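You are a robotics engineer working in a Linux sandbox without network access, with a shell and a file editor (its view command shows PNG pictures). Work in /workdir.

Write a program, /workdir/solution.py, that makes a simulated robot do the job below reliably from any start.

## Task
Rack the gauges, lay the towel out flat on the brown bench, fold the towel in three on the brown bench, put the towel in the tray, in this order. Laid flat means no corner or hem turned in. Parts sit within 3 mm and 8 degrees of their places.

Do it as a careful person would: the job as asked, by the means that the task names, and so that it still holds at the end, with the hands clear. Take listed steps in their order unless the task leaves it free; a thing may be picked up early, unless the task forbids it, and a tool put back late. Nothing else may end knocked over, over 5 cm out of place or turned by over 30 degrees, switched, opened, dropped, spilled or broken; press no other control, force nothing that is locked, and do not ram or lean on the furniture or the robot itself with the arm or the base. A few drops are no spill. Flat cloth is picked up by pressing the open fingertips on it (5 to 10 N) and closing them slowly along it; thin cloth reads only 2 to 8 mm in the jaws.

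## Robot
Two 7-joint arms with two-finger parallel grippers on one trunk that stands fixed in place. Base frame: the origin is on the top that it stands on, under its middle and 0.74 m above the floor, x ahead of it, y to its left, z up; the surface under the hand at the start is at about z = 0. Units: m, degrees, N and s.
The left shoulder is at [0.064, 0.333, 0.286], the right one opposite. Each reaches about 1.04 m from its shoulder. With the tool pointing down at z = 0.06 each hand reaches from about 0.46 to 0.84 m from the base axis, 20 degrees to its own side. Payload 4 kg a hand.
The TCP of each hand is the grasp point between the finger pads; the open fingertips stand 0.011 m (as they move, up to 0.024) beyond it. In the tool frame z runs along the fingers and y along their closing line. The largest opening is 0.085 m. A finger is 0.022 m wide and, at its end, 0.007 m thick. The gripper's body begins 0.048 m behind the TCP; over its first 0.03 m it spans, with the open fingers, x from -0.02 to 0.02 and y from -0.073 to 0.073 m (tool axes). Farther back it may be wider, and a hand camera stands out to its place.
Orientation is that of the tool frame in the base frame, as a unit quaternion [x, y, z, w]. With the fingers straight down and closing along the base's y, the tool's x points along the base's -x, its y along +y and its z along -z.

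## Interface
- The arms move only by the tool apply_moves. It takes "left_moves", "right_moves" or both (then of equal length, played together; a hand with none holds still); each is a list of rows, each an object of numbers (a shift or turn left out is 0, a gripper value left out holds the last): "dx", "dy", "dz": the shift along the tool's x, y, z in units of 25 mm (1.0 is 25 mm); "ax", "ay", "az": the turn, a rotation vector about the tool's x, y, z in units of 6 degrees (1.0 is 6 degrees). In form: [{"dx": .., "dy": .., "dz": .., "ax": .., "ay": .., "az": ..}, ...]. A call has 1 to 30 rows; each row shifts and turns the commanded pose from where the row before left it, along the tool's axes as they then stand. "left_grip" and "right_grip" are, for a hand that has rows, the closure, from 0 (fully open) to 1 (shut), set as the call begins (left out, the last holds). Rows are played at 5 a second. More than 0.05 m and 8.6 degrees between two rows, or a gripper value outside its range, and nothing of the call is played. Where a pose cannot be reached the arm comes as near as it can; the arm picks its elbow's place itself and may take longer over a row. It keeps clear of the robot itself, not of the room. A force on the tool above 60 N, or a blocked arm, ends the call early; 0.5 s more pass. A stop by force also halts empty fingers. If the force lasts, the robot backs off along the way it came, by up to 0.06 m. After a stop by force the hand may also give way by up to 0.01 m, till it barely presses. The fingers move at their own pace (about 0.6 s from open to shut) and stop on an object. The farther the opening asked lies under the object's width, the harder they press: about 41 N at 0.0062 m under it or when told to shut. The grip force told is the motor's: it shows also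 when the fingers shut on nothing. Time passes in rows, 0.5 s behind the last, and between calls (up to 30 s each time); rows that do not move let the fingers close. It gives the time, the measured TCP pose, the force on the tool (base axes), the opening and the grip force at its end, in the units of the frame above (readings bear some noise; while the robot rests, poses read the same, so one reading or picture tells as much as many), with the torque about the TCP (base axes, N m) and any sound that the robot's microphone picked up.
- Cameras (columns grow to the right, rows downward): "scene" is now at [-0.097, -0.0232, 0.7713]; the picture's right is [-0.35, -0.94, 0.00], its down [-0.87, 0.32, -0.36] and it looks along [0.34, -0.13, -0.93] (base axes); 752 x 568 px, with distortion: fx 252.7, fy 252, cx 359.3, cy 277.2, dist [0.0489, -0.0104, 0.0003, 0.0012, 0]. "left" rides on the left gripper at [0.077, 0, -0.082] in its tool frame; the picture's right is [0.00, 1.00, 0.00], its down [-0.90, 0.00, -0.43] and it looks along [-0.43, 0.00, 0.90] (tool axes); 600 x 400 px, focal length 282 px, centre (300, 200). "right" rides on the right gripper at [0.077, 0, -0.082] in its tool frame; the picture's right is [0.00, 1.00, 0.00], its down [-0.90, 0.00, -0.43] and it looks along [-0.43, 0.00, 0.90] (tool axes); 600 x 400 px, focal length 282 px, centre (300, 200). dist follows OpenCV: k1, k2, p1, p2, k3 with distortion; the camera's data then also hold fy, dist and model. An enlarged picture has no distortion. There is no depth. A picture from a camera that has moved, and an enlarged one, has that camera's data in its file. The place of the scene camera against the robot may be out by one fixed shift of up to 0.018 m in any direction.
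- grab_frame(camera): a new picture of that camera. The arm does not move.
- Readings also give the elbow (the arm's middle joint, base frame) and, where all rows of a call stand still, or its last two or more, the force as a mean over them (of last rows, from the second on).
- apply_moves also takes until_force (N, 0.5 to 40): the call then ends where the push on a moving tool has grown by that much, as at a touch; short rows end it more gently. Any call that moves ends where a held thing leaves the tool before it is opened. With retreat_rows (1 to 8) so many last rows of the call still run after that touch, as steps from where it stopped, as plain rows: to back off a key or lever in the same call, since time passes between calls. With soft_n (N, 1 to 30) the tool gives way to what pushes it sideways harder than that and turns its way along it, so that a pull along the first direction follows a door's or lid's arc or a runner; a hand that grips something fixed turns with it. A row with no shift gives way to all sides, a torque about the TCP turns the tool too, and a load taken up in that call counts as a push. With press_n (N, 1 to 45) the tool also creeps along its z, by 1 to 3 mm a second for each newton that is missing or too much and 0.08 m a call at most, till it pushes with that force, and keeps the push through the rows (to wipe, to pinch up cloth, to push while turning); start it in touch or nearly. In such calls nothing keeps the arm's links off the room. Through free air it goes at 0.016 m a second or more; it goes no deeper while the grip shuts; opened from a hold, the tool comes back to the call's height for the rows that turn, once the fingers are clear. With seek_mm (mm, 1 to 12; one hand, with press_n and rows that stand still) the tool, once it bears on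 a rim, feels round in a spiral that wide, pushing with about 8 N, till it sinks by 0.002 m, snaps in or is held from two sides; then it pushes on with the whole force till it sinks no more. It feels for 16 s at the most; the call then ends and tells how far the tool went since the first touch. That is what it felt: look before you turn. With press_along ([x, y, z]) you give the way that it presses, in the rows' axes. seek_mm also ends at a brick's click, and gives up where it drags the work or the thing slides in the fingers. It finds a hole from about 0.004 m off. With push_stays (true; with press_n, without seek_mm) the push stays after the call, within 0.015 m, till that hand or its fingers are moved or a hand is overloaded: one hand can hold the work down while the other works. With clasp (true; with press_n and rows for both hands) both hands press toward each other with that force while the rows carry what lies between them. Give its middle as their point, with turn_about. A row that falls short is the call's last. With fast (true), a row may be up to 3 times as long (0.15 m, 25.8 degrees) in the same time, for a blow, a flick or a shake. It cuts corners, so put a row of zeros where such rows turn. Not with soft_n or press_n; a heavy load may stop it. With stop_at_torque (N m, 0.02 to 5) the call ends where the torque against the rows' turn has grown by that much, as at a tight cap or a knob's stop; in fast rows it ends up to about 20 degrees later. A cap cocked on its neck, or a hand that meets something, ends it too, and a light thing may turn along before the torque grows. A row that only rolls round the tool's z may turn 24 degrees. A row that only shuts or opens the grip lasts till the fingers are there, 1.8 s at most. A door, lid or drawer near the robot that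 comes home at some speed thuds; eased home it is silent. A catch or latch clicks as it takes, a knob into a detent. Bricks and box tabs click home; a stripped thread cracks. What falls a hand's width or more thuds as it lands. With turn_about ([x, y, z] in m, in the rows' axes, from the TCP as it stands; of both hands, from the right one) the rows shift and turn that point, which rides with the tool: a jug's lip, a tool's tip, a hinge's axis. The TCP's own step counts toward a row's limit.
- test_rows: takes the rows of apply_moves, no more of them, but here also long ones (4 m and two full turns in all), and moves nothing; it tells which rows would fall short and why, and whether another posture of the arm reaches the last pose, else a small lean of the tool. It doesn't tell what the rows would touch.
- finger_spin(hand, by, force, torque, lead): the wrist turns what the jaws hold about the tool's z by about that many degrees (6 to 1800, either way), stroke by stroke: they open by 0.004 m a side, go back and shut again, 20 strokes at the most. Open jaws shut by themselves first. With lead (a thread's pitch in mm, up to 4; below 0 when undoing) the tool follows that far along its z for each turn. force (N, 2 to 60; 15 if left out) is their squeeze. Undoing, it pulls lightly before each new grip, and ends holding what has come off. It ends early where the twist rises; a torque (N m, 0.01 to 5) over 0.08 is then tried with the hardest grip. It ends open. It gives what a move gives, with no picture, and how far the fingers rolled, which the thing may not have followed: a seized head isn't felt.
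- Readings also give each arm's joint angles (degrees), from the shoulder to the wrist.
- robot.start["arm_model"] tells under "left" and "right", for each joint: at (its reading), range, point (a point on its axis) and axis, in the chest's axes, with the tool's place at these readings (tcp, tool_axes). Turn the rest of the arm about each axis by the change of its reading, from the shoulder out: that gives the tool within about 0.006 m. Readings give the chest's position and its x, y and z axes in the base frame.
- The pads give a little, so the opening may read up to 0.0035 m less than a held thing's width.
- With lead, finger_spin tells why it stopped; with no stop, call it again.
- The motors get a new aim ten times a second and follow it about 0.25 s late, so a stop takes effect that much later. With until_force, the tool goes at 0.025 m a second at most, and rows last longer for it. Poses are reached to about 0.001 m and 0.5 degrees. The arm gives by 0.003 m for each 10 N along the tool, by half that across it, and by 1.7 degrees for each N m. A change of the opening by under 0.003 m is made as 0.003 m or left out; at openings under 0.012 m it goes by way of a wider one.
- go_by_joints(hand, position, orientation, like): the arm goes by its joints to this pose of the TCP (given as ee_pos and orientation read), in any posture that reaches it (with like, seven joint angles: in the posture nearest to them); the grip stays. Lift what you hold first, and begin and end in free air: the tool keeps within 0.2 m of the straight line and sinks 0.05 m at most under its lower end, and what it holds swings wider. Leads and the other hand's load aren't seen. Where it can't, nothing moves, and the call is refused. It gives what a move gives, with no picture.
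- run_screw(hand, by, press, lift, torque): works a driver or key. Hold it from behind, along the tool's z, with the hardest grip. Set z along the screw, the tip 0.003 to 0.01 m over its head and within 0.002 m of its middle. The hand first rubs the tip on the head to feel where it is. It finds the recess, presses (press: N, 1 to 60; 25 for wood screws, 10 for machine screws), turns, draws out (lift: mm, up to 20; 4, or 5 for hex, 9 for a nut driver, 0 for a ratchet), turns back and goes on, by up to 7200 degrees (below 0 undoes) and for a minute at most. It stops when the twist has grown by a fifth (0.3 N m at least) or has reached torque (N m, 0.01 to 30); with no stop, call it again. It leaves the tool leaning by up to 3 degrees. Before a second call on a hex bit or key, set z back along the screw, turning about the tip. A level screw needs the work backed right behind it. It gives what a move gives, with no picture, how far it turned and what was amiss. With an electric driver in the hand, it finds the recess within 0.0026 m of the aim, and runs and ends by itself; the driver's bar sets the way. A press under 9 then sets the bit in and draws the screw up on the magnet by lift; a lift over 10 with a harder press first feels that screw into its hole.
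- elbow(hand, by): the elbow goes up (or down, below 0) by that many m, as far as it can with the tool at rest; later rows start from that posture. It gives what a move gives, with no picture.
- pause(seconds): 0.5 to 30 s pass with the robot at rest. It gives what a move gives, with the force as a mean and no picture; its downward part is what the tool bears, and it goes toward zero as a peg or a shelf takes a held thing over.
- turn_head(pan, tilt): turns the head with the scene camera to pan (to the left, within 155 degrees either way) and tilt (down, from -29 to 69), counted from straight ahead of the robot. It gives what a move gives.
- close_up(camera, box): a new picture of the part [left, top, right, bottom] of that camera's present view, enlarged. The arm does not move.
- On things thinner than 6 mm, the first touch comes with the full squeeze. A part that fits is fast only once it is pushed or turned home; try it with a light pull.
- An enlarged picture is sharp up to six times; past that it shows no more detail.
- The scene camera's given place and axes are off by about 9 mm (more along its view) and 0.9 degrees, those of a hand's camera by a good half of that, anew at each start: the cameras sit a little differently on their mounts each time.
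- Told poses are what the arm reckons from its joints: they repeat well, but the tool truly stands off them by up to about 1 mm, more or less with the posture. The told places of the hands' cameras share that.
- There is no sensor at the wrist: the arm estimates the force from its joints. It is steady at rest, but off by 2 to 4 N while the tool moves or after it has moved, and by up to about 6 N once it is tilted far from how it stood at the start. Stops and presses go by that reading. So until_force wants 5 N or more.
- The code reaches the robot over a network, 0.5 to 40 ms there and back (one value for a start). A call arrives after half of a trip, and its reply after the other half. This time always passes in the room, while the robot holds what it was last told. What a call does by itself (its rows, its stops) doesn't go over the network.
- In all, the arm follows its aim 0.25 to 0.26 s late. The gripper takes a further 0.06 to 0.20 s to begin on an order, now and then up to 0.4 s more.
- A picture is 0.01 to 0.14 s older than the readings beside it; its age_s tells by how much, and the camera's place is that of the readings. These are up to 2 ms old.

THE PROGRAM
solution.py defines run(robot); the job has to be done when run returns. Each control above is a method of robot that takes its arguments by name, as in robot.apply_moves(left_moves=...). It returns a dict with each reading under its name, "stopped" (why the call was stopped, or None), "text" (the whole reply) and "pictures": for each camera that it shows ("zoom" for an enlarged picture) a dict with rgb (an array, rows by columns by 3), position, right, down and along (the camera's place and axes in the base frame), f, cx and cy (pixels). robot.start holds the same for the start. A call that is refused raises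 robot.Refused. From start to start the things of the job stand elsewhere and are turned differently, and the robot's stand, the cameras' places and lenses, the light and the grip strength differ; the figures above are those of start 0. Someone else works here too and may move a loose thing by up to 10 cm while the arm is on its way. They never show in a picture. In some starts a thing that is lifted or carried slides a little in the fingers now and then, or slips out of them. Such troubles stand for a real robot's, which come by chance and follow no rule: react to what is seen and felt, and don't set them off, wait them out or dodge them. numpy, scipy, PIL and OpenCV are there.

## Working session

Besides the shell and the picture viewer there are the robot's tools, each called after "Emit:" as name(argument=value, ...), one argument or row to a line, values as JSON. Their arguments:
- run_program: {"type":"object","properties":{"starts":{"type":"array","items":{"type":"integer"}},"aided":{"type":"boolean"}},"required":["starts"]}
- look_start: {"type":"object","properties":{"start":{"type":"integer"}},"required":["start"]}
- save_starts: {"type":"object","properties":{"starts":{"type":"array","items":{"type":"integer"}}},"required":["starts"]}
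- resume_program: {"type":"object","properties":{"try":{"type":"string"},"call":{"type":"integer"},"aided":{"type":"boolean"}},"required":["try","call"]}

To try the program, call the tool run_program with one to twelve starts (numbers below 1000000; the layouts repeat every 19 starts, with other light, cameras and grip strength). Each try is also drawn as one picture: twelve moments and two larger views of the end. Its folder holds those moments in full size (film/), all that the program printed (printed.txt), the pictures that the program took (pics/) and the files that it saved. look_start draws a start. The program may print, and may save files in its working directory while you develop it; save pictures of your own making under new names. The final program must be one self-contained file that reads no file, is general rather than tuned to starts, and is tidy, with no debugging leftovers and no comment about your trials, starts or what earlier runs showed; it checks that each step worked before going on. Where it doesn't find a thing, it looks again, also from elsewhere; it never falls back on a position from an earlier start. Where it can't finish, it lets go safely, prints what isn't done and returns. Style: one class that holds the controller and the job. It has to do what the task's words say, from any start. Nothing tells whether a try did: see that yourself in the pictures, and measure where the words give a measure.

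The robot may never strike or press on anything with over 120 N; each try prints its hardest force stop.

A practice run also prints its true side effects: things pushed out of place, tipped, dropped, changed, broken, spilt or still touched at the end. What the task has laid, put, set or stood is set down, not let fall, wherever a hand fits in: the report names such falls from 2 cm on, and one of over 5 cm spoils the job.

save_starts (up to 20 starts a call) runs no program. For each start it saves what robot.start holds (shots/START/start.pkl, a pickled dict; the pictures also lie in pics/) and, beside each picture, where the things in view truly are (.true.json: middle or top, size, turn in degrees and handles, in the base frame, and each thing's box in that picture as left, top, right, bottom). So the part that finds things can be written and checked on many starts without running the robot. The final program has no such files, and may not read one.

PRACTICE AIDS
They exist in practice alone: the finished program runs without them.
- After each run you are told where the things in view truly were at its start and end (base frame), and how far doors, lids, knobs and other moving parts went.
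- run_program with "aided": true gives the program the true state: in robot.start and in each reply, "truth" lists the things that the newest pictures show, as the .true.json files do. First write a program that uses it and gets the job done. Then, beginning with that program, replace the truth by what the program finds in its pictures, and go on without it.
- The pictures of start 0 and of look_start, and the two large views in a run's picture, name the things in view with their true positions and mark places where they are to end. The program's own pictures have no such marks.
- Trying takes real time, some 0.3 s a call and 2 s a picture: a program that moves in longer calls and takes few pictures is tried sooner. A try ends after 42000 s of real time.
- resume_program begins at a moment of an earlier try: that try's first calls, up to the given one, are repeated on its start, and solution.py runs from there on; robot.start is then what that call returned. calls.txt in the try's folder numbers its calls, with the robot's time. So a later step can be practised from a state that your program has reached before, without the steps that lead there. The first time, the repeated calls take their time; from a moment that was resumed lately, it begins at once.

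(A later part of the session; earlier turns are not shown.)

```bash
cd /workdir && cat src/40_find.py && cat dev.py solution.py build.sh lg.sh
```

```text
    # ------------------------------------------------------------------ finding things

    def mosaic(self, views, colour, z, grid=MAP):
        """The share of the views that show this colour at each cell of a level plane."""
        total = sum(self.top_view(view, np.dstack([self.colour(view, colour), np.float32(view.free)]), z, grid)
                    for view in views)
        return total[..., 0] / (total[..., 1] + 0.05)

    @staticmethod
    def patches(mask, least=1):
        """The connected parts of a mask with so many cells at least, the largest first."""
        _, labels, stats, _ = cv2.connectedComponentsWithStats(np.uint8(mask))
        areas = stats[1:, cv2.CC_STAT_AREA]
        return [labels == index + 1 for index in np.argsort(-areas)[:8] if areas[index] >= least]

    @staticmethod
    def morph(mask, operation, radius):
        disc = cv2.getStructuringElement(cv2.MORPH_ELLIPSE, (2 * radius + 1,) * 2)
        return cv2.morphologyEx(np.uint8(mask), operation, disc) > 0

    def ring(self, centre, radius, first=0.0, last=1.0, count=24):
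        """Strokes along a level circle, from one share of a turn to another."""
        points = centre + self.at(radius * self.unit(2 * np.pi * np.linspace(first, last, count + 1)), 0.0)
        return np.stack([points[:-1], points[1:]], -2)

    def rectangle(self, size, z, inset=0.0, count=16):
        """Strokes along the sides of a level rectangle around the origin, short of its corners by inset."""
        x, y = size / 2
        sides = [[[side * x, inset - y, z], [side * x, y - inset, z]] for side in (-1, 1)]
        sides += [[[inset - x, side * y, z], [x - inset, side * y, z]] for side in (-1, 1)]
        return np.concatenate([self.strokes(side, count) for side in sides])

    def laid(self, strokes, trials):
        """Strokes of a thing that lies level, for trial values of its x, y and angle."""
        points = strokes.reshape(-1, 3) @ np.swapaxes(self.turn(2, trials[:, 2]), -1, -2) + self.at(trials, 0.0)[:, None]
        return points.reshape(-1, *strokes.shape)

    def find_bench(self, view):
        """The bench's outline from a picture that shows it as a whole."""
        brown = self.morph(self.mosaic([view], "brown", 0.0) > 0.5, cv2.MORPH_OPEN, 12)
        parts = [part for part in self.patches(brown, 1500) if np.linalg.norm(self.cells(part), axis=1).min() < 0.55]
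        return self.fit_bench([view], self.box_around(self.cells(np.any(parts, 0))), 0.02) if parts else None

    def fit_bench(self, views, box, spread):
        """Move each edge of the bench's outline to where the views show the brown top ending."""
        sides = self.rectangle(np.array([2.0, 2.0]), 0.0, count=40)

        def outline(trials):
            low, high = (-box.size / 2 + trials[:, :2])[:, None, None], (box.size / 2 + trials[:, 2:4])[:, None, None]
            local = self.at(low + (high - low) * (sides[..., :2] + 1) / 2, 0.0)
            return local @ np.swapaxes(self.turn(2, box.angle + trials[:, 4:]), -1, -2) + self.at(box.centre, 0.0)

        views = [Record(**{**vars(view), "log": 0.3 * np.dstack([self.colour(view, "brown"), view.log]), "blurred": {}})
                 for view in views]
        fit, _ = self.fit_outline(views, outline, np.zeros(5), [spread] * 4 + [0.015], 0.015)
        return self.box_around(outline(fit[None]).reshape(-1, 3)[:, :2])

    def find_level(self, views, colour, size, z, strokes):
        """The box of a coloured thing of known size and outline, which may be turned end for end."""
        share = self.mosaic(views, colour, z)
        mask = self.morph(self.morph(share > 0.4, cv2.MORPH_OPEN, 1), cv2.MORPH_CLOSE, 4)
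        fits = []
        for part in self.patches(mask & self.on_bench(), 0.2 * size.prod() / MAP.cell ** 2)[:3]:
            box = self.box_around(self.cells(part))
            near = self.best_views(views, self.at(self.cells(part)[::50], z))
            spread = [0.004 + np.abs(box.size - size).max() / 3] * 2 + [0.04]
            for angle in (box.angle, box.angle + np.pi):
                fits.append(self.fit_outline(near, lambda trials: self.laid(strokes, trials), [*box.centre, angle],
                                             spread, 0.005))
        if fits:
            fit, score = max(fits, key=lambda fit: fit[1])
            return Record(centre=fit[:2], angle=fit[2], size=size, score=score)

    def on_bench(self, grid=MAP):
        corners = (self.corners(self.bench) - grid.origin)[:, ::-1] / grid.cell
        return cv2.fillConvexPoly(np.zeros(grid.shape, np.uint8), np.int32(corners), 1) > 0

    def free_space(self, points):
        """How far points lie from the bench's edge and from the rack, the tray and the robot's feet."""
        gaps = [self.outside(box, points) for box in (self.rack, self.tray) if box] + [-self.outside(self.bench, points)]
        return np.min(gaps + [np.linalg.norm(points[..., :2] - foot[:2], axis=-1) - foot[3] for foot in self.feet()], 0)

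    def rack_outline(self):
        holes = [self.ring([HOLES[name], HOLE_LINE, RACK_HEIGHT], size / 2 + HOLE_RIM) for name, size in GAUGES.items()]
        return np.concatenate([self.rectangle(RACK_SIZE, RACK_HEIGHT), *holes])

    def tray_outline(self):
        return self.rectangle(TRAY_SIZE, TRAY_HEIGHT, 0.015, 24)

    def sample(self, view, image, points):
        pixels = np.float32(self.pixels(view, points))
        return cv2.remap(image, np.atleast_3d(pixels).reshape(len(pixels), -1, 2), None, cv2.INTER_LINEAR).reshape(pixels.shape[:-1])

    def best_views(self, views, points, count=3):
        """Up to count of the views that show the most of these points."""
        shares = np.array([self.sample(view, view.free, points).mean() for view in views])
        return [views[index] for index in np.argsort(-shares)[:count] if shares[index] >= 0.5 * shares.max()]

    def gauge_outline(self, name, base, axis, view, held=False):
        """Strokes along the edges that a view shows of gauges with their plugs' ends at base."""
        across = np.cross(axis, view.position - base)
        across /= np.linalg.norm(across, axis=-1, keepdims=True)
        frame = np.stack(np.broadcast_arrays(across, np.cross(across, axis), axis), -2)
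        radius, hidden = GAUGES[name] / 2, 0.02 if held else -0.12
        local = [self.ring(GAUGE_HEIGHT * UP, HANDLE_RADIUS - 0.0009, 0, 0.5, 8),
                 self.ring((GAUGE_HEIGHT - 0.0008) * UP, HANDLE_RADIUS, 0.5, 1, 12),
                 self.ring(PLUG_HEIGHT * UP, radius - 0.0003, hidden, 0.5 - hidden, 20),
                 self.ring(0.0005 * UP, radius - 0.0003, 0, 0.5, 10)]
        sides = [(radius, 0.001, PLUG_HEIGHT, 3)] + [(HANDLE_RADIUS, PLUG_HEIGHT + 0.003, GAUGE_HEIGHT, 8)] * (not held)
        local += [self.strokes([[side * x, 0, low], [side * x, 0, high]], count)
                  for x, low, high, count in sides for side in (-1, 1)]
        local = np.concatenate(local)
        return (base[:, None] + local.reshape(-1, 3) @ frame).reshape(-1, *local.shape)

    def colour_match(self, views, name, base, axis):
        """How well the views show the colours of this gauge's handle and of its steel plug, for trial poses."""
        handle = base[:, None] + np.linspace(0.032, GAUGE_HEIGHT, 6)[:, None] * axis[..., None, :]
        match, steel, seen = np.zeros((3, len(base)))
        for view in views:
            across = np.cross(axis, view.position - base)
            across *= (0.35 * GAUGES[name] / np.linalg.norm(across, axis=-1, keepdims=True))
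            plug = ((base + (0.01 + 0.01 * axis[..., 2:]) * axis)[:, None]
                    + np.array([[-1], [1]]) * (across * np.maximum(axis[..., 2:], 0.3))[:, None])
            match += self.sample(view, self.colour(view, name), handle).mean(1)
            steel += self.sample(view, self.colour(view, "steel"), plug).mean(1)
            seen += self.sample(view, view.free, handle).mean(1)
        doubt = 0.0 if name in ("red", "green") else 0.4
        return np.minimum(1, 1.8 * match / (seen + 0.2)) * (1 - doubt + doubt * np.minimum(1, 2.5 * steel / (seen + 0.2)))

    def gauge_score(self, views, name, base, axis, reach):
        """The colours' match in all views, times the edges' strength in the view that shows them best."""
        edges = [self.edge_score(view, self.gauge_outline(name, base, axis, view), reach) for view in views]
        return np.max(edges, 0) * self.colour_match(views, name, base, axis)

    def fit_gauge(self, views, name, guess, spread):
        """Refine a gauge's pose: the place of one that stands; also the height and the axis of one that doesn't."""
        def posed(trials):
            if guess.axis[2] == 1:
                return self.at(trials, guess.base[2]), UP
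            axis = self.at(np.cos(trials[:, 4:]) * self.unit(trials[:, 3]), np.sin(trials[:, 4]))
            return trials[:, :3] - 0.035 * axis, axis

        def score(trials, reach):
            base, axis = posed(trials)
            match = self.gauge_score(views, name, base, axis, reach)
            if guess.axis[2] == 1 or self.outside(self.rack, guess.base) < 0.03 or self.in_heap(guess):
                return match
            handle_end = base[:, 2] + GAUGE_HEIGHT * axis[:, 2]
            return match - 15 * (np.abs(base[:, 2] + PLUG_HEIGHT * axis[:, 2] - GAUGES[name] / 2)
                                 + np.maximum(0, HANDLE_RADIUS - handle_end) + np.maximum(0, handle_end - base[:, 2]))

        start, spreads = guess.base[:2], [spread] * 2
        if guess.axis[2] < 1:
            start = [*(guess.base + 0.035 * guess.axis), self.bearing(guess.axis), np.arcsin(guess.axis[2])]
            spreads = [spread] * 3 + [0.12, 0.12]
        views = self.best_views(views, guess.base + np.array([[0.01], [0.035], [GAUGE_HEIGHT]]) * guess.axis, 4)
        fit, quality = self.search(score, start, spreads, 0.6 * spread, 40 * len(spreads))
        base, axis = posed(fit[None])
        return Record(base=base[0], axis=axis.reshape(3), score=quality)

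    def missed(self, name, places):
        """How often this gauge has been tried for in vain at these places."""
        tried = np.array([place for other, place in self.misses if other == name]).reshape(-1, 2)
        return (np.linalg.norm(places[..., None, :2] - tried, axis=-1) < 0.025).sum(-1)

    def likely_cells(self, views, name, heights, grid, count):
        """The places where the views agree best on a small patch of a gauge's colour at these heights."""
        share = np.mean([self.mosaic(views, name, z, grid) for z in heights], 0)
        votes = (cv2.GaussianBlur(share, (0, 0), 1.2) - cv2.GaussianBlur(share, (0, 0), 7)) * self.on_bench(grid)
        places = self.cells(votes > 0.03, grid)[np.argsort(-votes[votes > 0.03])]
        for other in self.racked() - {name}:
            places = places[np.linalg.norm(places - self.hole(other)[:2], axis=1) > 0.02]
        places = places[(np.linalg.norm(places, axis=1) > 0.09) & (self.missed(name, places) < 3)]
        if self.tray and name == "blue":
            places = places[np.abs(self.outside(self.tray, places)) > 0.012]
        return places[:count]

    def best_guesses(self, views, name, base, axis):
        """Fits from the two best of many trial poses that lie apart."""
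        scores = self.gauge_score(views, name, base, axis, 0.002) if len(base) else np.zeros(0)
        for _ in range(2):
            if scores.max(initial=0) > 0.05:
                best = scores.argmax()
                yield self.fit_gauge(views, name, Record(base=base[best], axis=axis[best]), 0.003)
                scores[np.linalg.norm(base - base[best], axis=1) < 0.02] = 0

    def find_gauge(self, views, name, grid=MAP):
        """A gauge that stands or lies, as a record with the end of its plug (base) and its axis, or None."""
        places = self.likely_cells(views, name, (0.042, 0.057), grid, 3000)
        in_hole = np.linalg.norm(places - self.hole(name)[:2], axis=1) < 0.01
        base = self.at(places, np.where(in_hole, HOLE_FLOOR, RACK_HEIGHT * (self.outside(self.rack, places) < 0)))
        found = list(self.best_guesses(views, name, base, np.broadcast_to(UP, base.shape)))
        if max([0] + [gauge.score for gauge in found]) < 0.35:
            radius = GAUGES[name] / 2
            for level, pitch in product((0.0, RACK_HEIGHT - 0.005), (0.0, np.arctan2(HANDLE_RADIUS - radius, 0.04))):
                height = level + radius * np.cos(pitch) + 0.022 * np.sin(pitch)
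                middle = self.at(self.likely_cells(views, name, (height,), grid, 400)[::2], height)
                axis = np.tile(self.at(np.cos(pitch) * self.unit(HEADINGS[::2]), np.sin(pitch)), (len(middle), 1))
                base = np.repeat(middle, len(HEADINGS[::2]), 0) - 0.042 * axis
                found += self.best_guesses(views, name, base, axis)
        best = max(found, key=lambda gauge: gauge.score + 0.1 * gauge.axis[2], default=None)
        return best if best and best.score > 0.14 else None

    def sees_floor(self, views, middle, outward):
        """Whether two views agree on the floor's pattern beyond an edge of the bench."""
        grid, patterns = self.grid_around(middle + 0.6 * outward, 1.2, 0.008), []
        floor = self.at(self.cells(np.ones(grid.shape), grid), FLOOR).reshape(*grid.shape, 3)
        for view in views:
            passing = floor + (view.position - floor) * FLOOR / (FLOOR - view.position[2])
            beyond = ((passing[..., :2] - middle) @ outward > 0.02) & (self.top_view(view, view.free, FLOOR, grid) > 0)
            grey = self.top_view(view, view.log.mean(-1), FLOOR, grid)
            detail = cv2.GaussianBlur(grey, (0, 0), 1.5) - cv2.GaussianBlur(grey, (0, 0), 5)
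            patterns.append((view.position, self.morph(beyond, cv2.MORPH_ERODE, 8), detail))
        likeness = [np.corrcoef(a[2][a[1] & b[1]], b[2][a[1] & b[1]])[0, 1] for a, b in combinations(patterns, 2)
                    if (a[1] & b[1]).sum() > 1500 and np.linalg.norm(a[0] - b[0]) > 0.15]
        self.note("floor", outward, np.round(sorted(likeness)[::-1][:4], 2))
        return max(likeness, default=0) > 0.55

    def set_bench(self, bench, views=()):
        """Take this outline for the bench. No wall stands at an edge beyond which a hand has been or the floor shows."""
        self.bench, axes = bench, self.turn(2, bench.angle)[:2, :2]
        reach = np.tile(bench.size / 2, (2, 1))
        for side, axis in product((0, 1), (0, 1)):
            outward = (2 * side - 1) * axes[:, axis]
            middle = bench.centre + reach[side, axis] * outward
            if self.sees_floor(views, middle, outward):
                self.free_air.append(middle + 0.2 * outward)
            reach[side, axis] += max(0.2 * (((np.array(self.free_air) - middle) @ outward).max() > 0.06),
                                     ((self.feet()[:, :2] - middle) @ outward).max() + 0.08)
        self.room = Record(centre=bench.centre + axes @ (reach[1] - reach[0]) / 2, angle=bench.angle, size=reach.sum(0))

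    def look_round(self, hand, swing, height):
        """A picture of the bench from above, with the arm swung to this angle or as far as there is room."""
        for share in (1, 0.7, 0.45):
            goal = self.viewpoint(hand, self.shoulder[hand][:2] + 0.32 * self.unit(share * swing * DEG), height)
            fits = swing == 0 or self.overhang(hand, *goal) < -0.02
            if fits and self.clearance(hand, *goal, OPENING) > 0.01 and self.travel({hand: goal}, OPENING):
                return [self.picture(hand)]
        return []

    def get_ready(self):
        """Bring the hands round, check their cameras and find the bench."""
        for hand in HANDS * 2:
            if hand not in self.mount and self.jump(hand, self.rest_pose(hand)):
                self.calibrate(hand)
        self.require(len(self.mount) == 2, "a hand can't be brought over the bench")
        views = [self.picture(hand) for hand in HANDS]
        for hand in HANDS:
            self.jump(hand, (self.aim[hand][0], self.attitude(0.0, 35 * DEG)))
            views.append(self.picture(hand))
        for pan in (0, -40, 40):
            self.call("turn_head", pan=pan, tilt=69)
            if bench := self.find_bench(self.picture("scene")):
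                return self.set_bench(self.fit_bench(views, bench, 0.025), views)
        self.require(False, "the bench isn't in sight")

    def survey(self):
        """Find the rack, the tray and the loose gauges, looking from more places while something is missing."""
        views = []
        for swings, height in (((50, -50, 0), 0.42), ((75, 25, -25, -75), 0.36)):
            for hand in HANDS:
                self.rest([OTHER[hand]])
                views += [view for swing in swings for view in self.look_round(hand, swing, height)]
            self.require(views, "the arms can't get to where they see the bench")
            self.set_bench(self.fit_bench(views, self.bench, 0.02), views)
            self.rack = self.rack or self.find_level(views, "wood", RACK_SIZE, RACK_HEIGHT, self.rack_outline())
            self.tray = self.find_level(views, "blue", TRAY_SIZE, TRAY_HEIGHT, self.tray_outline()) or self.tray
            yellow = self.morph(self.mosaic(views, "yellow", 0.035) > 0.5, cv2.MORPH_OPEN, 2)
            self.heap = self.cells(yellow & (np.indices(MAP.shape) % 5 == 0).all(0))
            if not self.rack:
                continue
            found = {name: self.find_gauge(views, name) for name in GAUGES if name not in self.racked()}
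            self.gauges = {name: gauge for name, gauge in {**self.gauges, **found}.items() if gauge}
            if self.tray and all(gauge and gauge.score > 0.3 for gauge in found.values()):
                break
        self.require(self.rack, "the rack isn't in sight")
import sys,os,time,pickle,copy
sys.path.insert(0,'/workdir')
from job import *
import job
np.set_printoptions(precision=4,suppress=True,linewidth=200)
class Dev(Job):
    verbose=False
    def __init__(s,robot):
        s.T0=time.time(); s.k=0; s.ncall=0
        super().__init__(robot)
    def log(s,*a):
        print('[%.0fs w%.0f c%d v%d]'%(s.state['time_s'],time.time()-s.T0,s.ncall,s.k),*a,flush=True,file=open('log.txt','a') if s.save else sys.stdout)
    def note(s,*a):
        s.log(*a)
        t=s.thing('towel') if a[0]=='towel' else None
        if t: s.log('   TRUE',t.get('lies_open'),t.get('top_z'),t.get('own_corners'))
    def call(s,control,**k):
        s.ncall+=1
        try: r=super().call(control,**k)
        except s.robot.Refused as e: s.log('!! refused',control,e); raise
        if control=='go_by_joints' and r['stopped']: s.log('!! joints',r['stopped'])
        for h in HANDS:
            if h+'_moves' in k:
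                e=np.linalg.norm(s.placed(h,s.posture(h,*s.pose(h)))[2]-s.state[h+'_elbow'])
                if e>0.06: s.log('elbow off',h,round(e,3),s.state[h+'_joint angles'])
        if control=='apply_moves':
            txt=[l for l in r['text'].split('\n') if 'reach' in l or 'sound' in l or 'heard' in l]
            if txt or (r['stopped'] and 'as was asked' not in r['stopped']): s.log('!!',r['stopped'],txt)
        return r
    def develop(s,camera,raw):
        v=super().develop(camera,raw)
        s.k+=1
        if s.save:
            st={k:x for k,x in s.state.items() if k!='pictures'}
            r=dict(raw); r['rgb']=cv2.imencode('.png',raw['rgb'])[1]
            pickle.dump(dict(camera=camera,raw=r,state=st,who=sys._getframe(2).f_code.co_name+'/'+sys._getframe(3).f_code.co_name,
                mem=s.memory()),open('v%03d.pkl'%s.k,'wb'))
        return v
    save=True
    def memory(s): return {k:x for k,x in s.__dict__.items() if k not in('robot','state','random','T0','k')}
    def thing(s,name):
        for t in s.state.get('truth') or []:
            if t['name'].startswith(name): return t
class Fake:
    Refused=KeyError
    def __init__(s,start): s.start=start
def offline(f,cls=None):
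    d=pickle.load(open(f,'rb')); d['raw']['rgb']=cv2.imdecode(d['raw']['rgb'],1)
    st=pickle.load(open('/workdir/shots/0/start.pkl','rb'))
    j=(cls or Dev)(Fake(st)); j.save=False; j.__dict__.update(d['mem']); j.state=d['state']; j.save=False
    j.__dict__.pop('racked',0); j.layings=dict(j.layings); j.free_air=[p[:2] for p in j.__dict__.get('visited',j.free_air)]; j.focal={h:281.5 for h in HANDS}; j.__dict__.setdefault('misses',[]); j.room=j.room or j.bench
    if '/007_' in f: j.mount={h:m+[0,-0.0005,0,-0.0128,0,0] for h,m in j.mount.items()}
    return j,d
def loadview(j,f):
    d=pickle.load(open(f,'rb')); d['raw']['rgb']=cv2.imdecode(d['raw']['rgb'],1)
    j.state=d['state']; return j.develop(d['camera'],d['raw'])
import sys; sys.path.insert(0,'/workdir')
from dev import *
import traceback
def run(robot):
    j=Dev(robot)
    try:
        j.get_ready(); j.log('ready',j.mount)
        j.rack_gauges(); j.log('gauges done'); j.rest(HANDS)
        c=j.heap.mean(0)
        for h in HANDS:
            if np.linalg.norm(c-j.shoulder[h][:2])<0.6:
                j.travel({h:j.viewpoint(h,c,0.42)},OPENING); j.picture(h); j.close_look(h,j.at(j.heap,0.03),1.15); j.rest([h])
        j.log('done')
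    except Exception: j.log(traceback.format_exc()); print('FAILED')
#!/bin/bash
cd /workdir; cat src/*.py > job.py; python3 -c "import job"
#!/bin/bash
# lg.sh run/start [grep -v pattern]
cat /workdir/runs/${1/\//_start}/log.txt | grep -v "${2:-ready}" | sed -e 's/namespace//g; s/np.float..//g; s/array//g; s/stopped in row . (.* hand): the force on the tool changed.*/TOUCH/; s/axis=(\[0., 0., 1.\]), //; s/\(\.[0-9][0-9][0-9]\)[0-9]*/\1/g; s/  */ /g; s/ w[0-9]* / /; s/; the commanded pose.*//' | cut -c1-${W:-170}
```

```bash
cd /workdir && sed -n 36,62p src/20_motion.py; cat src/50_gauges.py
```

```text
        leg = np.minimum(index.astype(int), len(need) - 1)
        share = (index - leg)[:, None]
        return {hand: list(zip(places[hand][leg] * (1 - share) + places[hand][leg + 1] * share,
                               (turns[hand][leg] * Rotation.from_rotvec(legs[hand][leg] * share)).as_matrix()))
                for hand in paths}

    def follow(self, paths, step=0.047, opening=None, **options):
        """Move hands through lists of poses together. Tells whether they got to the end."""
        pace = 2 if options.get("fast") else 1
        paths = self.resample(paths, step * pace, 8.3 * DEG * pace)
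        for first in range(0, len(next(iter(paths.values()))), 30):
            part = {hand: path[first:first + 30] for hand, path in paths.items()}
            if not self.play(part, opening, **options):
                return False
        return True

    def play(self, paths, opening=None, **options):
        """One call of apply_moves, with one row for each pose; keeps track of the commanded poses."""
        for hand, path in paths.items():
            options[hand + "_moves"] = self.rows(hand, path)
            if opening is not None:
                options[hand + "_grip"] = float(np.clip(1 - opening / OPENING, 0, 1))
        reply = self.call("apply_moves", **options)
        done = not reply["stopped"] and "out of reach" not in reply["text"]
        for hand, path in paths.items():
            position, rotation = self.pose(hand)
            on_course = np.linalg.norm(position - path[-1][0]) < 0.012

    # ------------------------------------------------------------------ racking the gauges

    def hole(self, name):
        """Where the end of a racked gauge's plug belongs."""
        return self.at(self.rack.centre, HOLE_FLOOR) + self.turn(2, self.rack.angle) @ [HOLES[name], HOLE_LINE, 0]

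    def racked(self):
        return {name for name, gauge in self.gauges.items()
                if gauge.axis[2] == 1 and np.linalg.norm(gauge.base - self.hole(name)) < 0.009}

    def obstacles(self, without=None):
        """Balls that cover the rack, the tray's rim and the gauges, without the tray or the gauge of that name."""
        balls = [[*(gauge.base + along * gauge.axis), radius] for name, gauge in self.gauges.items() if name != without
                 for along, radius in ((0.006, GAUGES[name] / 2), (0.025, 0.008), (0.039, 0.008), (0.053, 0.008))]
        for box, z, radius, count in ((self.rack, -0.003, 0.02, 12), (self.tray, TRAY_HEIGHT - 0.007, 0.007, 24)):
            if box and without is not box:
                rim = self.laid(self.rectangle(box.size - 1.4 * radius, z, count=count), np.array([[*box.centre, box.angle]]))
                balls += [[*point, radius] for point in rim[0, :, 0]]
        return np.array(balls)

    def in_heap(self, gauge):
        return bool((np.linalg.norm(self.heap - gauge.base[:2], axis=1) < 0.022).any())

    def grips(self, gauge):
        """Poses in which the fingers can shut on a gauge's handle, one row of headings for each tilt."""
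        if gauge.axis[2] > 0.8:
            headings, tilts = np.meshgrid(HEADINGS, np.array([0, 12, -12, 24, -24, 34, -34, 44, -42]) * DEG)
            return np.broadcast_to(gauge.base + (0.056 if self.in_heap(gauge) else 0.05) * gauge.axis,
                                   tilts.shape + (3,)), self.attitude(headings, tilts)
        tilts = np.tile(np.array([0, 15, 30, 40, 50, 60, -15, -30, -40])[:, None], 2) * DEG
        rotations = self.attitude(self.bearing(gauge.axis) + np.array([0, np.pi]), tilts)
        corner = TIP * rotations[..., 2] - 0.011 * np.sign(tilts)[..., None] * rotations[..., 0]
        middle = gauge.base + 0.04 * gauge.axis
        floor = RACK_HEIGHT * (self.outside(self.rack, middle) < 0.015)
        positions = self.at(middle, max(floor + 0.0015, middle[2] - 0.012)) - corner
        return positions.reshape(-1, 1, 3), rotations.reshape(-1, 1, 3, 3)

    def hover(self, position):
        return self.at(position, np.maximum(position[..., 2] + 0.05, TRAVEL_HEIGHT))

    def grip_cost(self, hand, name, positions, rotations, opening):
        obstacles, other = self.obstacles(name), self.rest_pose(OTHER[hand])
        return (self.strain(hand, positions, rotations, opening, obstacles, other)
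                + 0.5 * self.strain(hand, self.hover(positions), rotations, opening, obstacles, other))

    def plan_placing(self, hand, name, pose, gauge, goal, limit=50):
        """The cost and the best pose for putting a gauge, which the hand holds as it does at pose, on a goal.

        A gauge that isn't to stand is laid with its handle toward the shoulder, from where it is easy to take."""
        base, axis = (gauge.base - pose[0]) @ pose[1], gauge.axis @ pose[1]
        headings, tilt = HEADINGS, np.arctan2(axis[0], -axis[2])
        if not goal.standing:
            headings = self.bearing(goal.place - self.shoulder[hand]) + np.pi * (tilt > 0) + np.linspace(-0.4, 0.4, 5)
            tilt -= np.copysign(np.pi / 2, tilt)
        rotations = self.attitude(headings, tilt)
        positions = goal.place + (not goal.standing) * GAUGES[name] / 2 * UP - rotations @ base
        way = np.abs(self.posture(hand, positions, rotations) - self.posture(hand, *pose)).max(-1)
        cost = self.grip_cost(hand, name, positions, rotations, 0.032) + 0.25 * way + 1.5 * abs(tilt)
        for index in np.argsort(cost)[:6]:
            if cost[index] < limit and abs(tilt) < 65 * DEG:
                start, end = (self.hover(pose[0]), pose[1]), (self.hover(positions[index]), rotations[index])
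                if (lack := self.route(hand, start, end, self.rest_pose(OTHER[hand]))[1]) < 0.01:
                    return cost[index] + 100 * lack, (positions[index], rotations[index])
        return np.inf, None

    def plan_carry(self, name, gauge, goal):
        """The hand and its best pose for taking a gauge that is to go to a goal, or None."""
        options, (positions, rotations) = [], self.grips(gauge)
        for hand in HANDS:
            cost = self.grip_cost(hand, name, positions, rotations, 0.038)
            cost += 0.15 * np.abs(self.posture(hand, positions, rotations) - self.posture(hand, *self.aim[hand])).max(-1)
            cost += min(self.tries[name], 3) * self.random.random(cost.shape)
            for side in (rotations[..., 0], rotations[..., 1], -rotations[..., 1]):
                beside = positions + 0.022 * side
                cost += 0.15 * (np.linalg.norm(beside[..., None, :2] - self.heap, axis=-1) < 0.016).sum(-1)
            options += [(cost[row, column], hand, (positions[row, column], rotations[row, column]))
                        for row, column in enumerate(cost.argmin(1))]
        best, limit = None, 50
        for cost, hand, pose in sorted(options, key=lambda option: option[0]):
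            total = cost + self.plan_placing(hand, name, pose, gauge, goal, limit - cost)[0] if cost < limit else np.inf
            if total < limit:
                best, limit = (hand, pose), total
        return best

    def goals(self, name, lying):
        """Where a gauge may go, the best first: its hole, or in passing a roomy spot from where that can be reached."""
        home = Record(place=self.hole(name), standing=True, final=True)
        yield home
        places = self.at(self.cells(self.on_bench() & (np.indices(MAP.shape) % 20 == 0).all(0)), 0.0)
        things = np.concatenate([self.obstacles(name), self.fixed_balls(), np.c_[self.heap, 0 * self.heap]])
        room = np.min([self.gap(np.c_[places, np.zeros(len(places))][:, None], things), self.free_space(places)], 0)
        reach = np.abs([np.linalg.norm(places[:, :2] - self.shoulder[hand][:2], axis=1) - 0.47 for hand in HANDS])
        places = places[np.argsort(reach.min(0) + 0.5 * reach.max(0) - 8 * np.minimum(room, 0.08))[:10]]
        for place in places:
            if self.plan_carry(name, Record(base=place, axis=UP), home):
                yield Record(place=place, standing=True, final=False)
        for place in places if lying else []:
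            yield Record(place=place, standing=False, final=False)

    def check_gauge(self, hand, name, expected):
        """Look where a gauge is now, first as a whole and then closely."""
        gauge = self.find_gauge([self.picture(hand)], name, self.grid_around(expected.base, 0.14))
        if gauge:
            ends = gauge.base + np.array([[0], [GAUGE_HEIGHT]]) * gauge.axis
            gauge = self.fit_gauge([self.close_look(hand, ends[:, None] + 0.025 * self.shell())], name, gauge, 0.002)
        return gauge if gauge and gauge.score > 0.14 else None

    def holds_gauge(self, hand):
        return abs(self.width(hand) - 2 * HANDLE_RADIUS) < 0.004

    def take_gauge(self, name, hand, pose):
        """Look at a gauge once more, grip it and lift it. Tells whether the hand now holds it."""
        expected, (position, rotation) = self.gauges.pop(name), pose
        self.note("take", name, hand, self.posture(hand, position, rotation) / DEG, np.arcsin(rotation[2, 0]) / DEG)
        self.rest([OTHER[hand]])
        self.rise([hand])
        gauge = self.travel({hand: (self.hover(position), rotation)}, 0.038) and self.check_gauge(hand, name, expected)
        self.note("seen", gauge)
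        if not gauge or gauge.score < 0.3:
            self.misses.append((name, expected.base[:2]))
        if not gauge:
            return False
        self.gauges[name] = gauge
        if name in self.racked() or np.linalg.norm(gauge.base - expected.base) > 0.015 or gauge.axis @ expected.axis < 0.97:
            return False
        self.tries[name] += 1
        positions, rotations = (array.reshape(-1, *array.shape[2:]) for array in self.grips(gauge))
        best = (rotations * rotation).sum((1, 2)).argmax()
        position, rotation = positions[best], rotations[best]
        self.follow({hand: [(position + 0.05 * UP, rotation)]})
        self.follow({hand: [(position, rotation)]}, until_force=8)
        if self.pose(hand)[0][2] < position[2] + 0.006:
            self.hold([hand], opening=0.0)
            self.note("gripped", self.width(hand), self.force(hand), self.state[hand + "_grasp_force"])
        if self.holds_gauge(hand):
            self.held = (gauge.base - self.aim[hand][0]) @ rotation, gauge.axis @ rotation
            self.slip_out(hand, name)
            self.rise([hand], step=0.015)
        if self.holds_gauge(hand):
            return True
        self.hold([hand], opening=0.038)
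        self.rise([hand])
        return False

    def slip_out(self, hand, name):
        """Draw a gauge sideways from under the towel, so that it doesn't lift a fold."""
        gauge = self.gauges[name]
        if self.in_heap(gauge):
            ways = 0.035 * self.at(self.unit(HEADINGS), 0.0) + 0.004 * UP
            covered = (np.linalg.norm((gauge.base + ways)[:, None, :2] - self.heap, axis=-1) < 0.03).sum(1)
            plugs = np.c_[gauge.base + ways, np.full(len(ways), GAUGES[name] / 2)][:, None]
            cost = (0.2 * covered + 50 * (self.gap(plugs, self.obstacles(name)) < 0.005)
                    + self.grip_cost(hand, name, self.aim[hand][0] + ways, np.tile(self.aim[hand][1], (len(ways), 1, 1)), 0.02))
            if cost.min() < 50:
                self.shift([hand], ways[cost.argmin()], step=0.01)

    def in_hand(self, hand):
        position, rotation = self.aim[hand]
        return Record(base=position + rotation @ self.held[0], axis=rotation @ self.held[1])

    def measure_held(self, hand, name, view):
        """Find the gauge between the fingers, where it may have slid or swung. Tells by what angle it has."""
        position, rotation = self.pose(hand)
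        middle = self.held[0] + 0.04 * self.held[1]
        start = np.array([middle[0], middle[1], middle[2], np.arctan2(self.held[1][0], -self.held[1][2])])

        def held(trials):
            axis = np.stack([np.sin(trials[:, 3]), 0 * trials[:, 3], -np.cos(trials[:, 3])], -1)
            return trials[:, :3] - 0.04 * axis, axis

        def score(trials, reach):
            base, axis = held(trials)
            outline = self.gauge_outline(name, position + base @ rotation.T, axis @ rotation.T, view, True)
            return self.edge_score(view, outline, reach, False)

        for scale, needed in ((1, 0.48), (3, 0.52), (5, 0.55)):
            fit, quality = self.search(score, start, [0.0015 * scale, 0.0007, 0.0025 * scale, 0.05 * scale], 0.0015, 150 * scale)
            if quality > needed:
                break
        base, axis = held(np.array([start, fit]))
        rays = base[:, None] + np.array([[0], [GAUGE_HEIGHT]]) * axis[:, None] - CAMERA_PLACE
        shifts = np.diff(np.arctan2(rays[..., 0], rays[..., 2]), axis=0) * np.linalg.norm(rays[0], axis=-1)
        self.note("held", base[1] - base[0], shifts, round(fit[3] - start[3], 3), round(quality, 2), scale)
        if quality < needed or np.abs(shifts).max() < 0.0025:
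            return 0.0
        self.held = base[1] * [1, 0, 1], axis[1]
        return abs(fit[3] - start[3])

    def look_past_gauge(self, hand, goal):
        gauge = self.in_hand(hand)
        points = np.array([goal + 0.015 * UP, gauge.base, gauge.base + 0.04 * gauge.axis])
        return self.close_look(hand, points[:, None] + 0.035 * self.shell(), 1.0)

    def sight_hole(self, name, view):
        """Correct the rack's place by a picture from right over a gauge's hole."""
        outline = self.rack_outline() - [HOLES[name], HOLE_LINE, 0]
        fit, score = self.fit_outline([view], lambda trials: self.laid(outline, trials),
                                      [*self.hole(name)[:2], self.rack.angle], [0.003, 0.003, 0.01], 0.002)
        self.note("hole", fit[:2] - self.hole(name)[:2], round(score, 2))
        self.rack.centre = self.rack.centre + fit[:2] - self.hole(name)[:2]

    def put_gauge(self, hand, name, goal):
        """Put the held gauge down on a goal and let go. Tells whether it was let go."""
        _, pose = self.plan_placing(hand, name, self.aim[hand], self.in_hand(hand), goal)
        if not (pose and self.travel({hand: (self.hover(pose[0]), pose[1])}) and self.holds_gauge(hand)):
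            return False
        view, rotation = self.look_past_gauge(hand, goal.place), pose[1]
        if self.measure_held(hand, name, view) > 3.5 * DEG:
            return False
        if goal.final:
            self.sight_hole(name, view)
        base = self.hole(name) if goal.final else goal.place + (not goal.standing) * GAUGES[name] / 2 * UP
        position = base - rotation @ self.held[0]
        if self.follow({hand: [(position + 0.07 * UP, rotation), (position + 0.024 * UP, rotation)]}):
            self.follow({hand: [(position - 0.016 * UP, rotation)]}, until_force=10)
        self.note("down", self.pose(hand)[0] - position, self.force(hand), self.state["stopped"])
        if goal.final and self.holds_gauge(hand) and self.in_hand(hand).base[2] > base[2] + 0.006:
            self.hold([hand], 2, press_n=9, seek_mm=5, press_along=(-UP @ rotation).tolist())
            self.measure_held(hand, name, self.look_past_gauge(hand, base))
            self.note("seek", self.pose(hand)[0] - position, self.force(hand), self.state["stopped"])
        down = self.holds_gauge(hand) and self.in_hand(hand).base[2] < base[2] + (0.006 if goal.final else 0.012)
        if down:
            self.gauges[name] = Record(base=base, axis=UP if goal.standing else self.in_hand(hand).axis)
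            self.hold([hand], opening=0.032)
        self.rise([hand], step=0.025)
        return down

    def check_racked(self, name, views):
        """Forget a racked gauge's place if the views show its hole without it."""
        gauge = self.fit_gauge(views, name, Record(base=self.hole(name), axis=UP), 0.003)
        self.note("racked?", name, gauge.base - self.hole(name), round(gauge.score, 2))
        in_sight = max(self.sample(view, view.free, gauge.base + np.linspace(0.02, 0.06, 5)[:, None] * UP).min() for view in views)
        if in_sight and (gauge.score < 0.15 or np.linalg.norm(gauge.base - self.hole(name)) > 0.012):
            del self.gauges[name]

    def rack_gauge(self, name):
        """One attempt at taking a gauge to its hole, or to a spot from where that can be done."""
        gauge = self.gauges[name]
        lying = gauge.axis[2] < 0.8
        plans = ((self.plan_carry(name, gauge, goal), goal) for goal in self.goals(name, lying))
        plan, planned = next((pair for pair in plans if pair[0]), (None, None))
        self.note("plan", name, planned)
        if not plan:
            self.misses.append((name, self.gauges.pop(name).base[:2]))
        if not (plan and self.take_gauge(name, *plan)):
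            return
        hand = plan[0]
        for goal in chain([planned] * 3, self.goals(name, lying)):
            if self.put_gauge(hand, name, goal):
                if goal.final:
                    self.check_racked(name, [self.close_look(hand, goal.place + 0.03 * UP + 0.04 * self.shell())])
                return
            if not self.holds_gauge(hand):
                self.gauges = {other: self.gauges[other] for other in self.racked()}
                return
        self.require(False, f"the {name} gauge can't be put down anywhere")

    def rack_gauges(self):
        """Rack the gauges: first those whose holes are hemmed in by the robot, last those that the towel touches."""
        def rank(name):
            nearest = np.linalg.norm(self.fixed_balls()[:, :3] - self.hole(name), axis=1).min()
            return self.missed(name, self.gauges[name].base), self.in_heap(self.gauges[name]), nearest

        idle_surveys = 0
        for _ in range(45):
            if loose := set(self.gauges) - self.racked():
                self.rack_gauge(min(sorted(loose), key=rank))
            elif len(self.racked()) == len(GAUGES) or idle_surveys == 3:
                break
            else:
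                self.survey()
                idle_surveys += set(self.gauges) == self.racked()
        self.require(len(self.racked()) == len(GAUGES), "not racked: " + ", ".join(sorted(set(GAUGES) - self.racked())))

    @staticmethod
    def require(condition, reason):
        if not condition:
            raise RuntimeError(reason)

    def note(self, *words):
        pass
```

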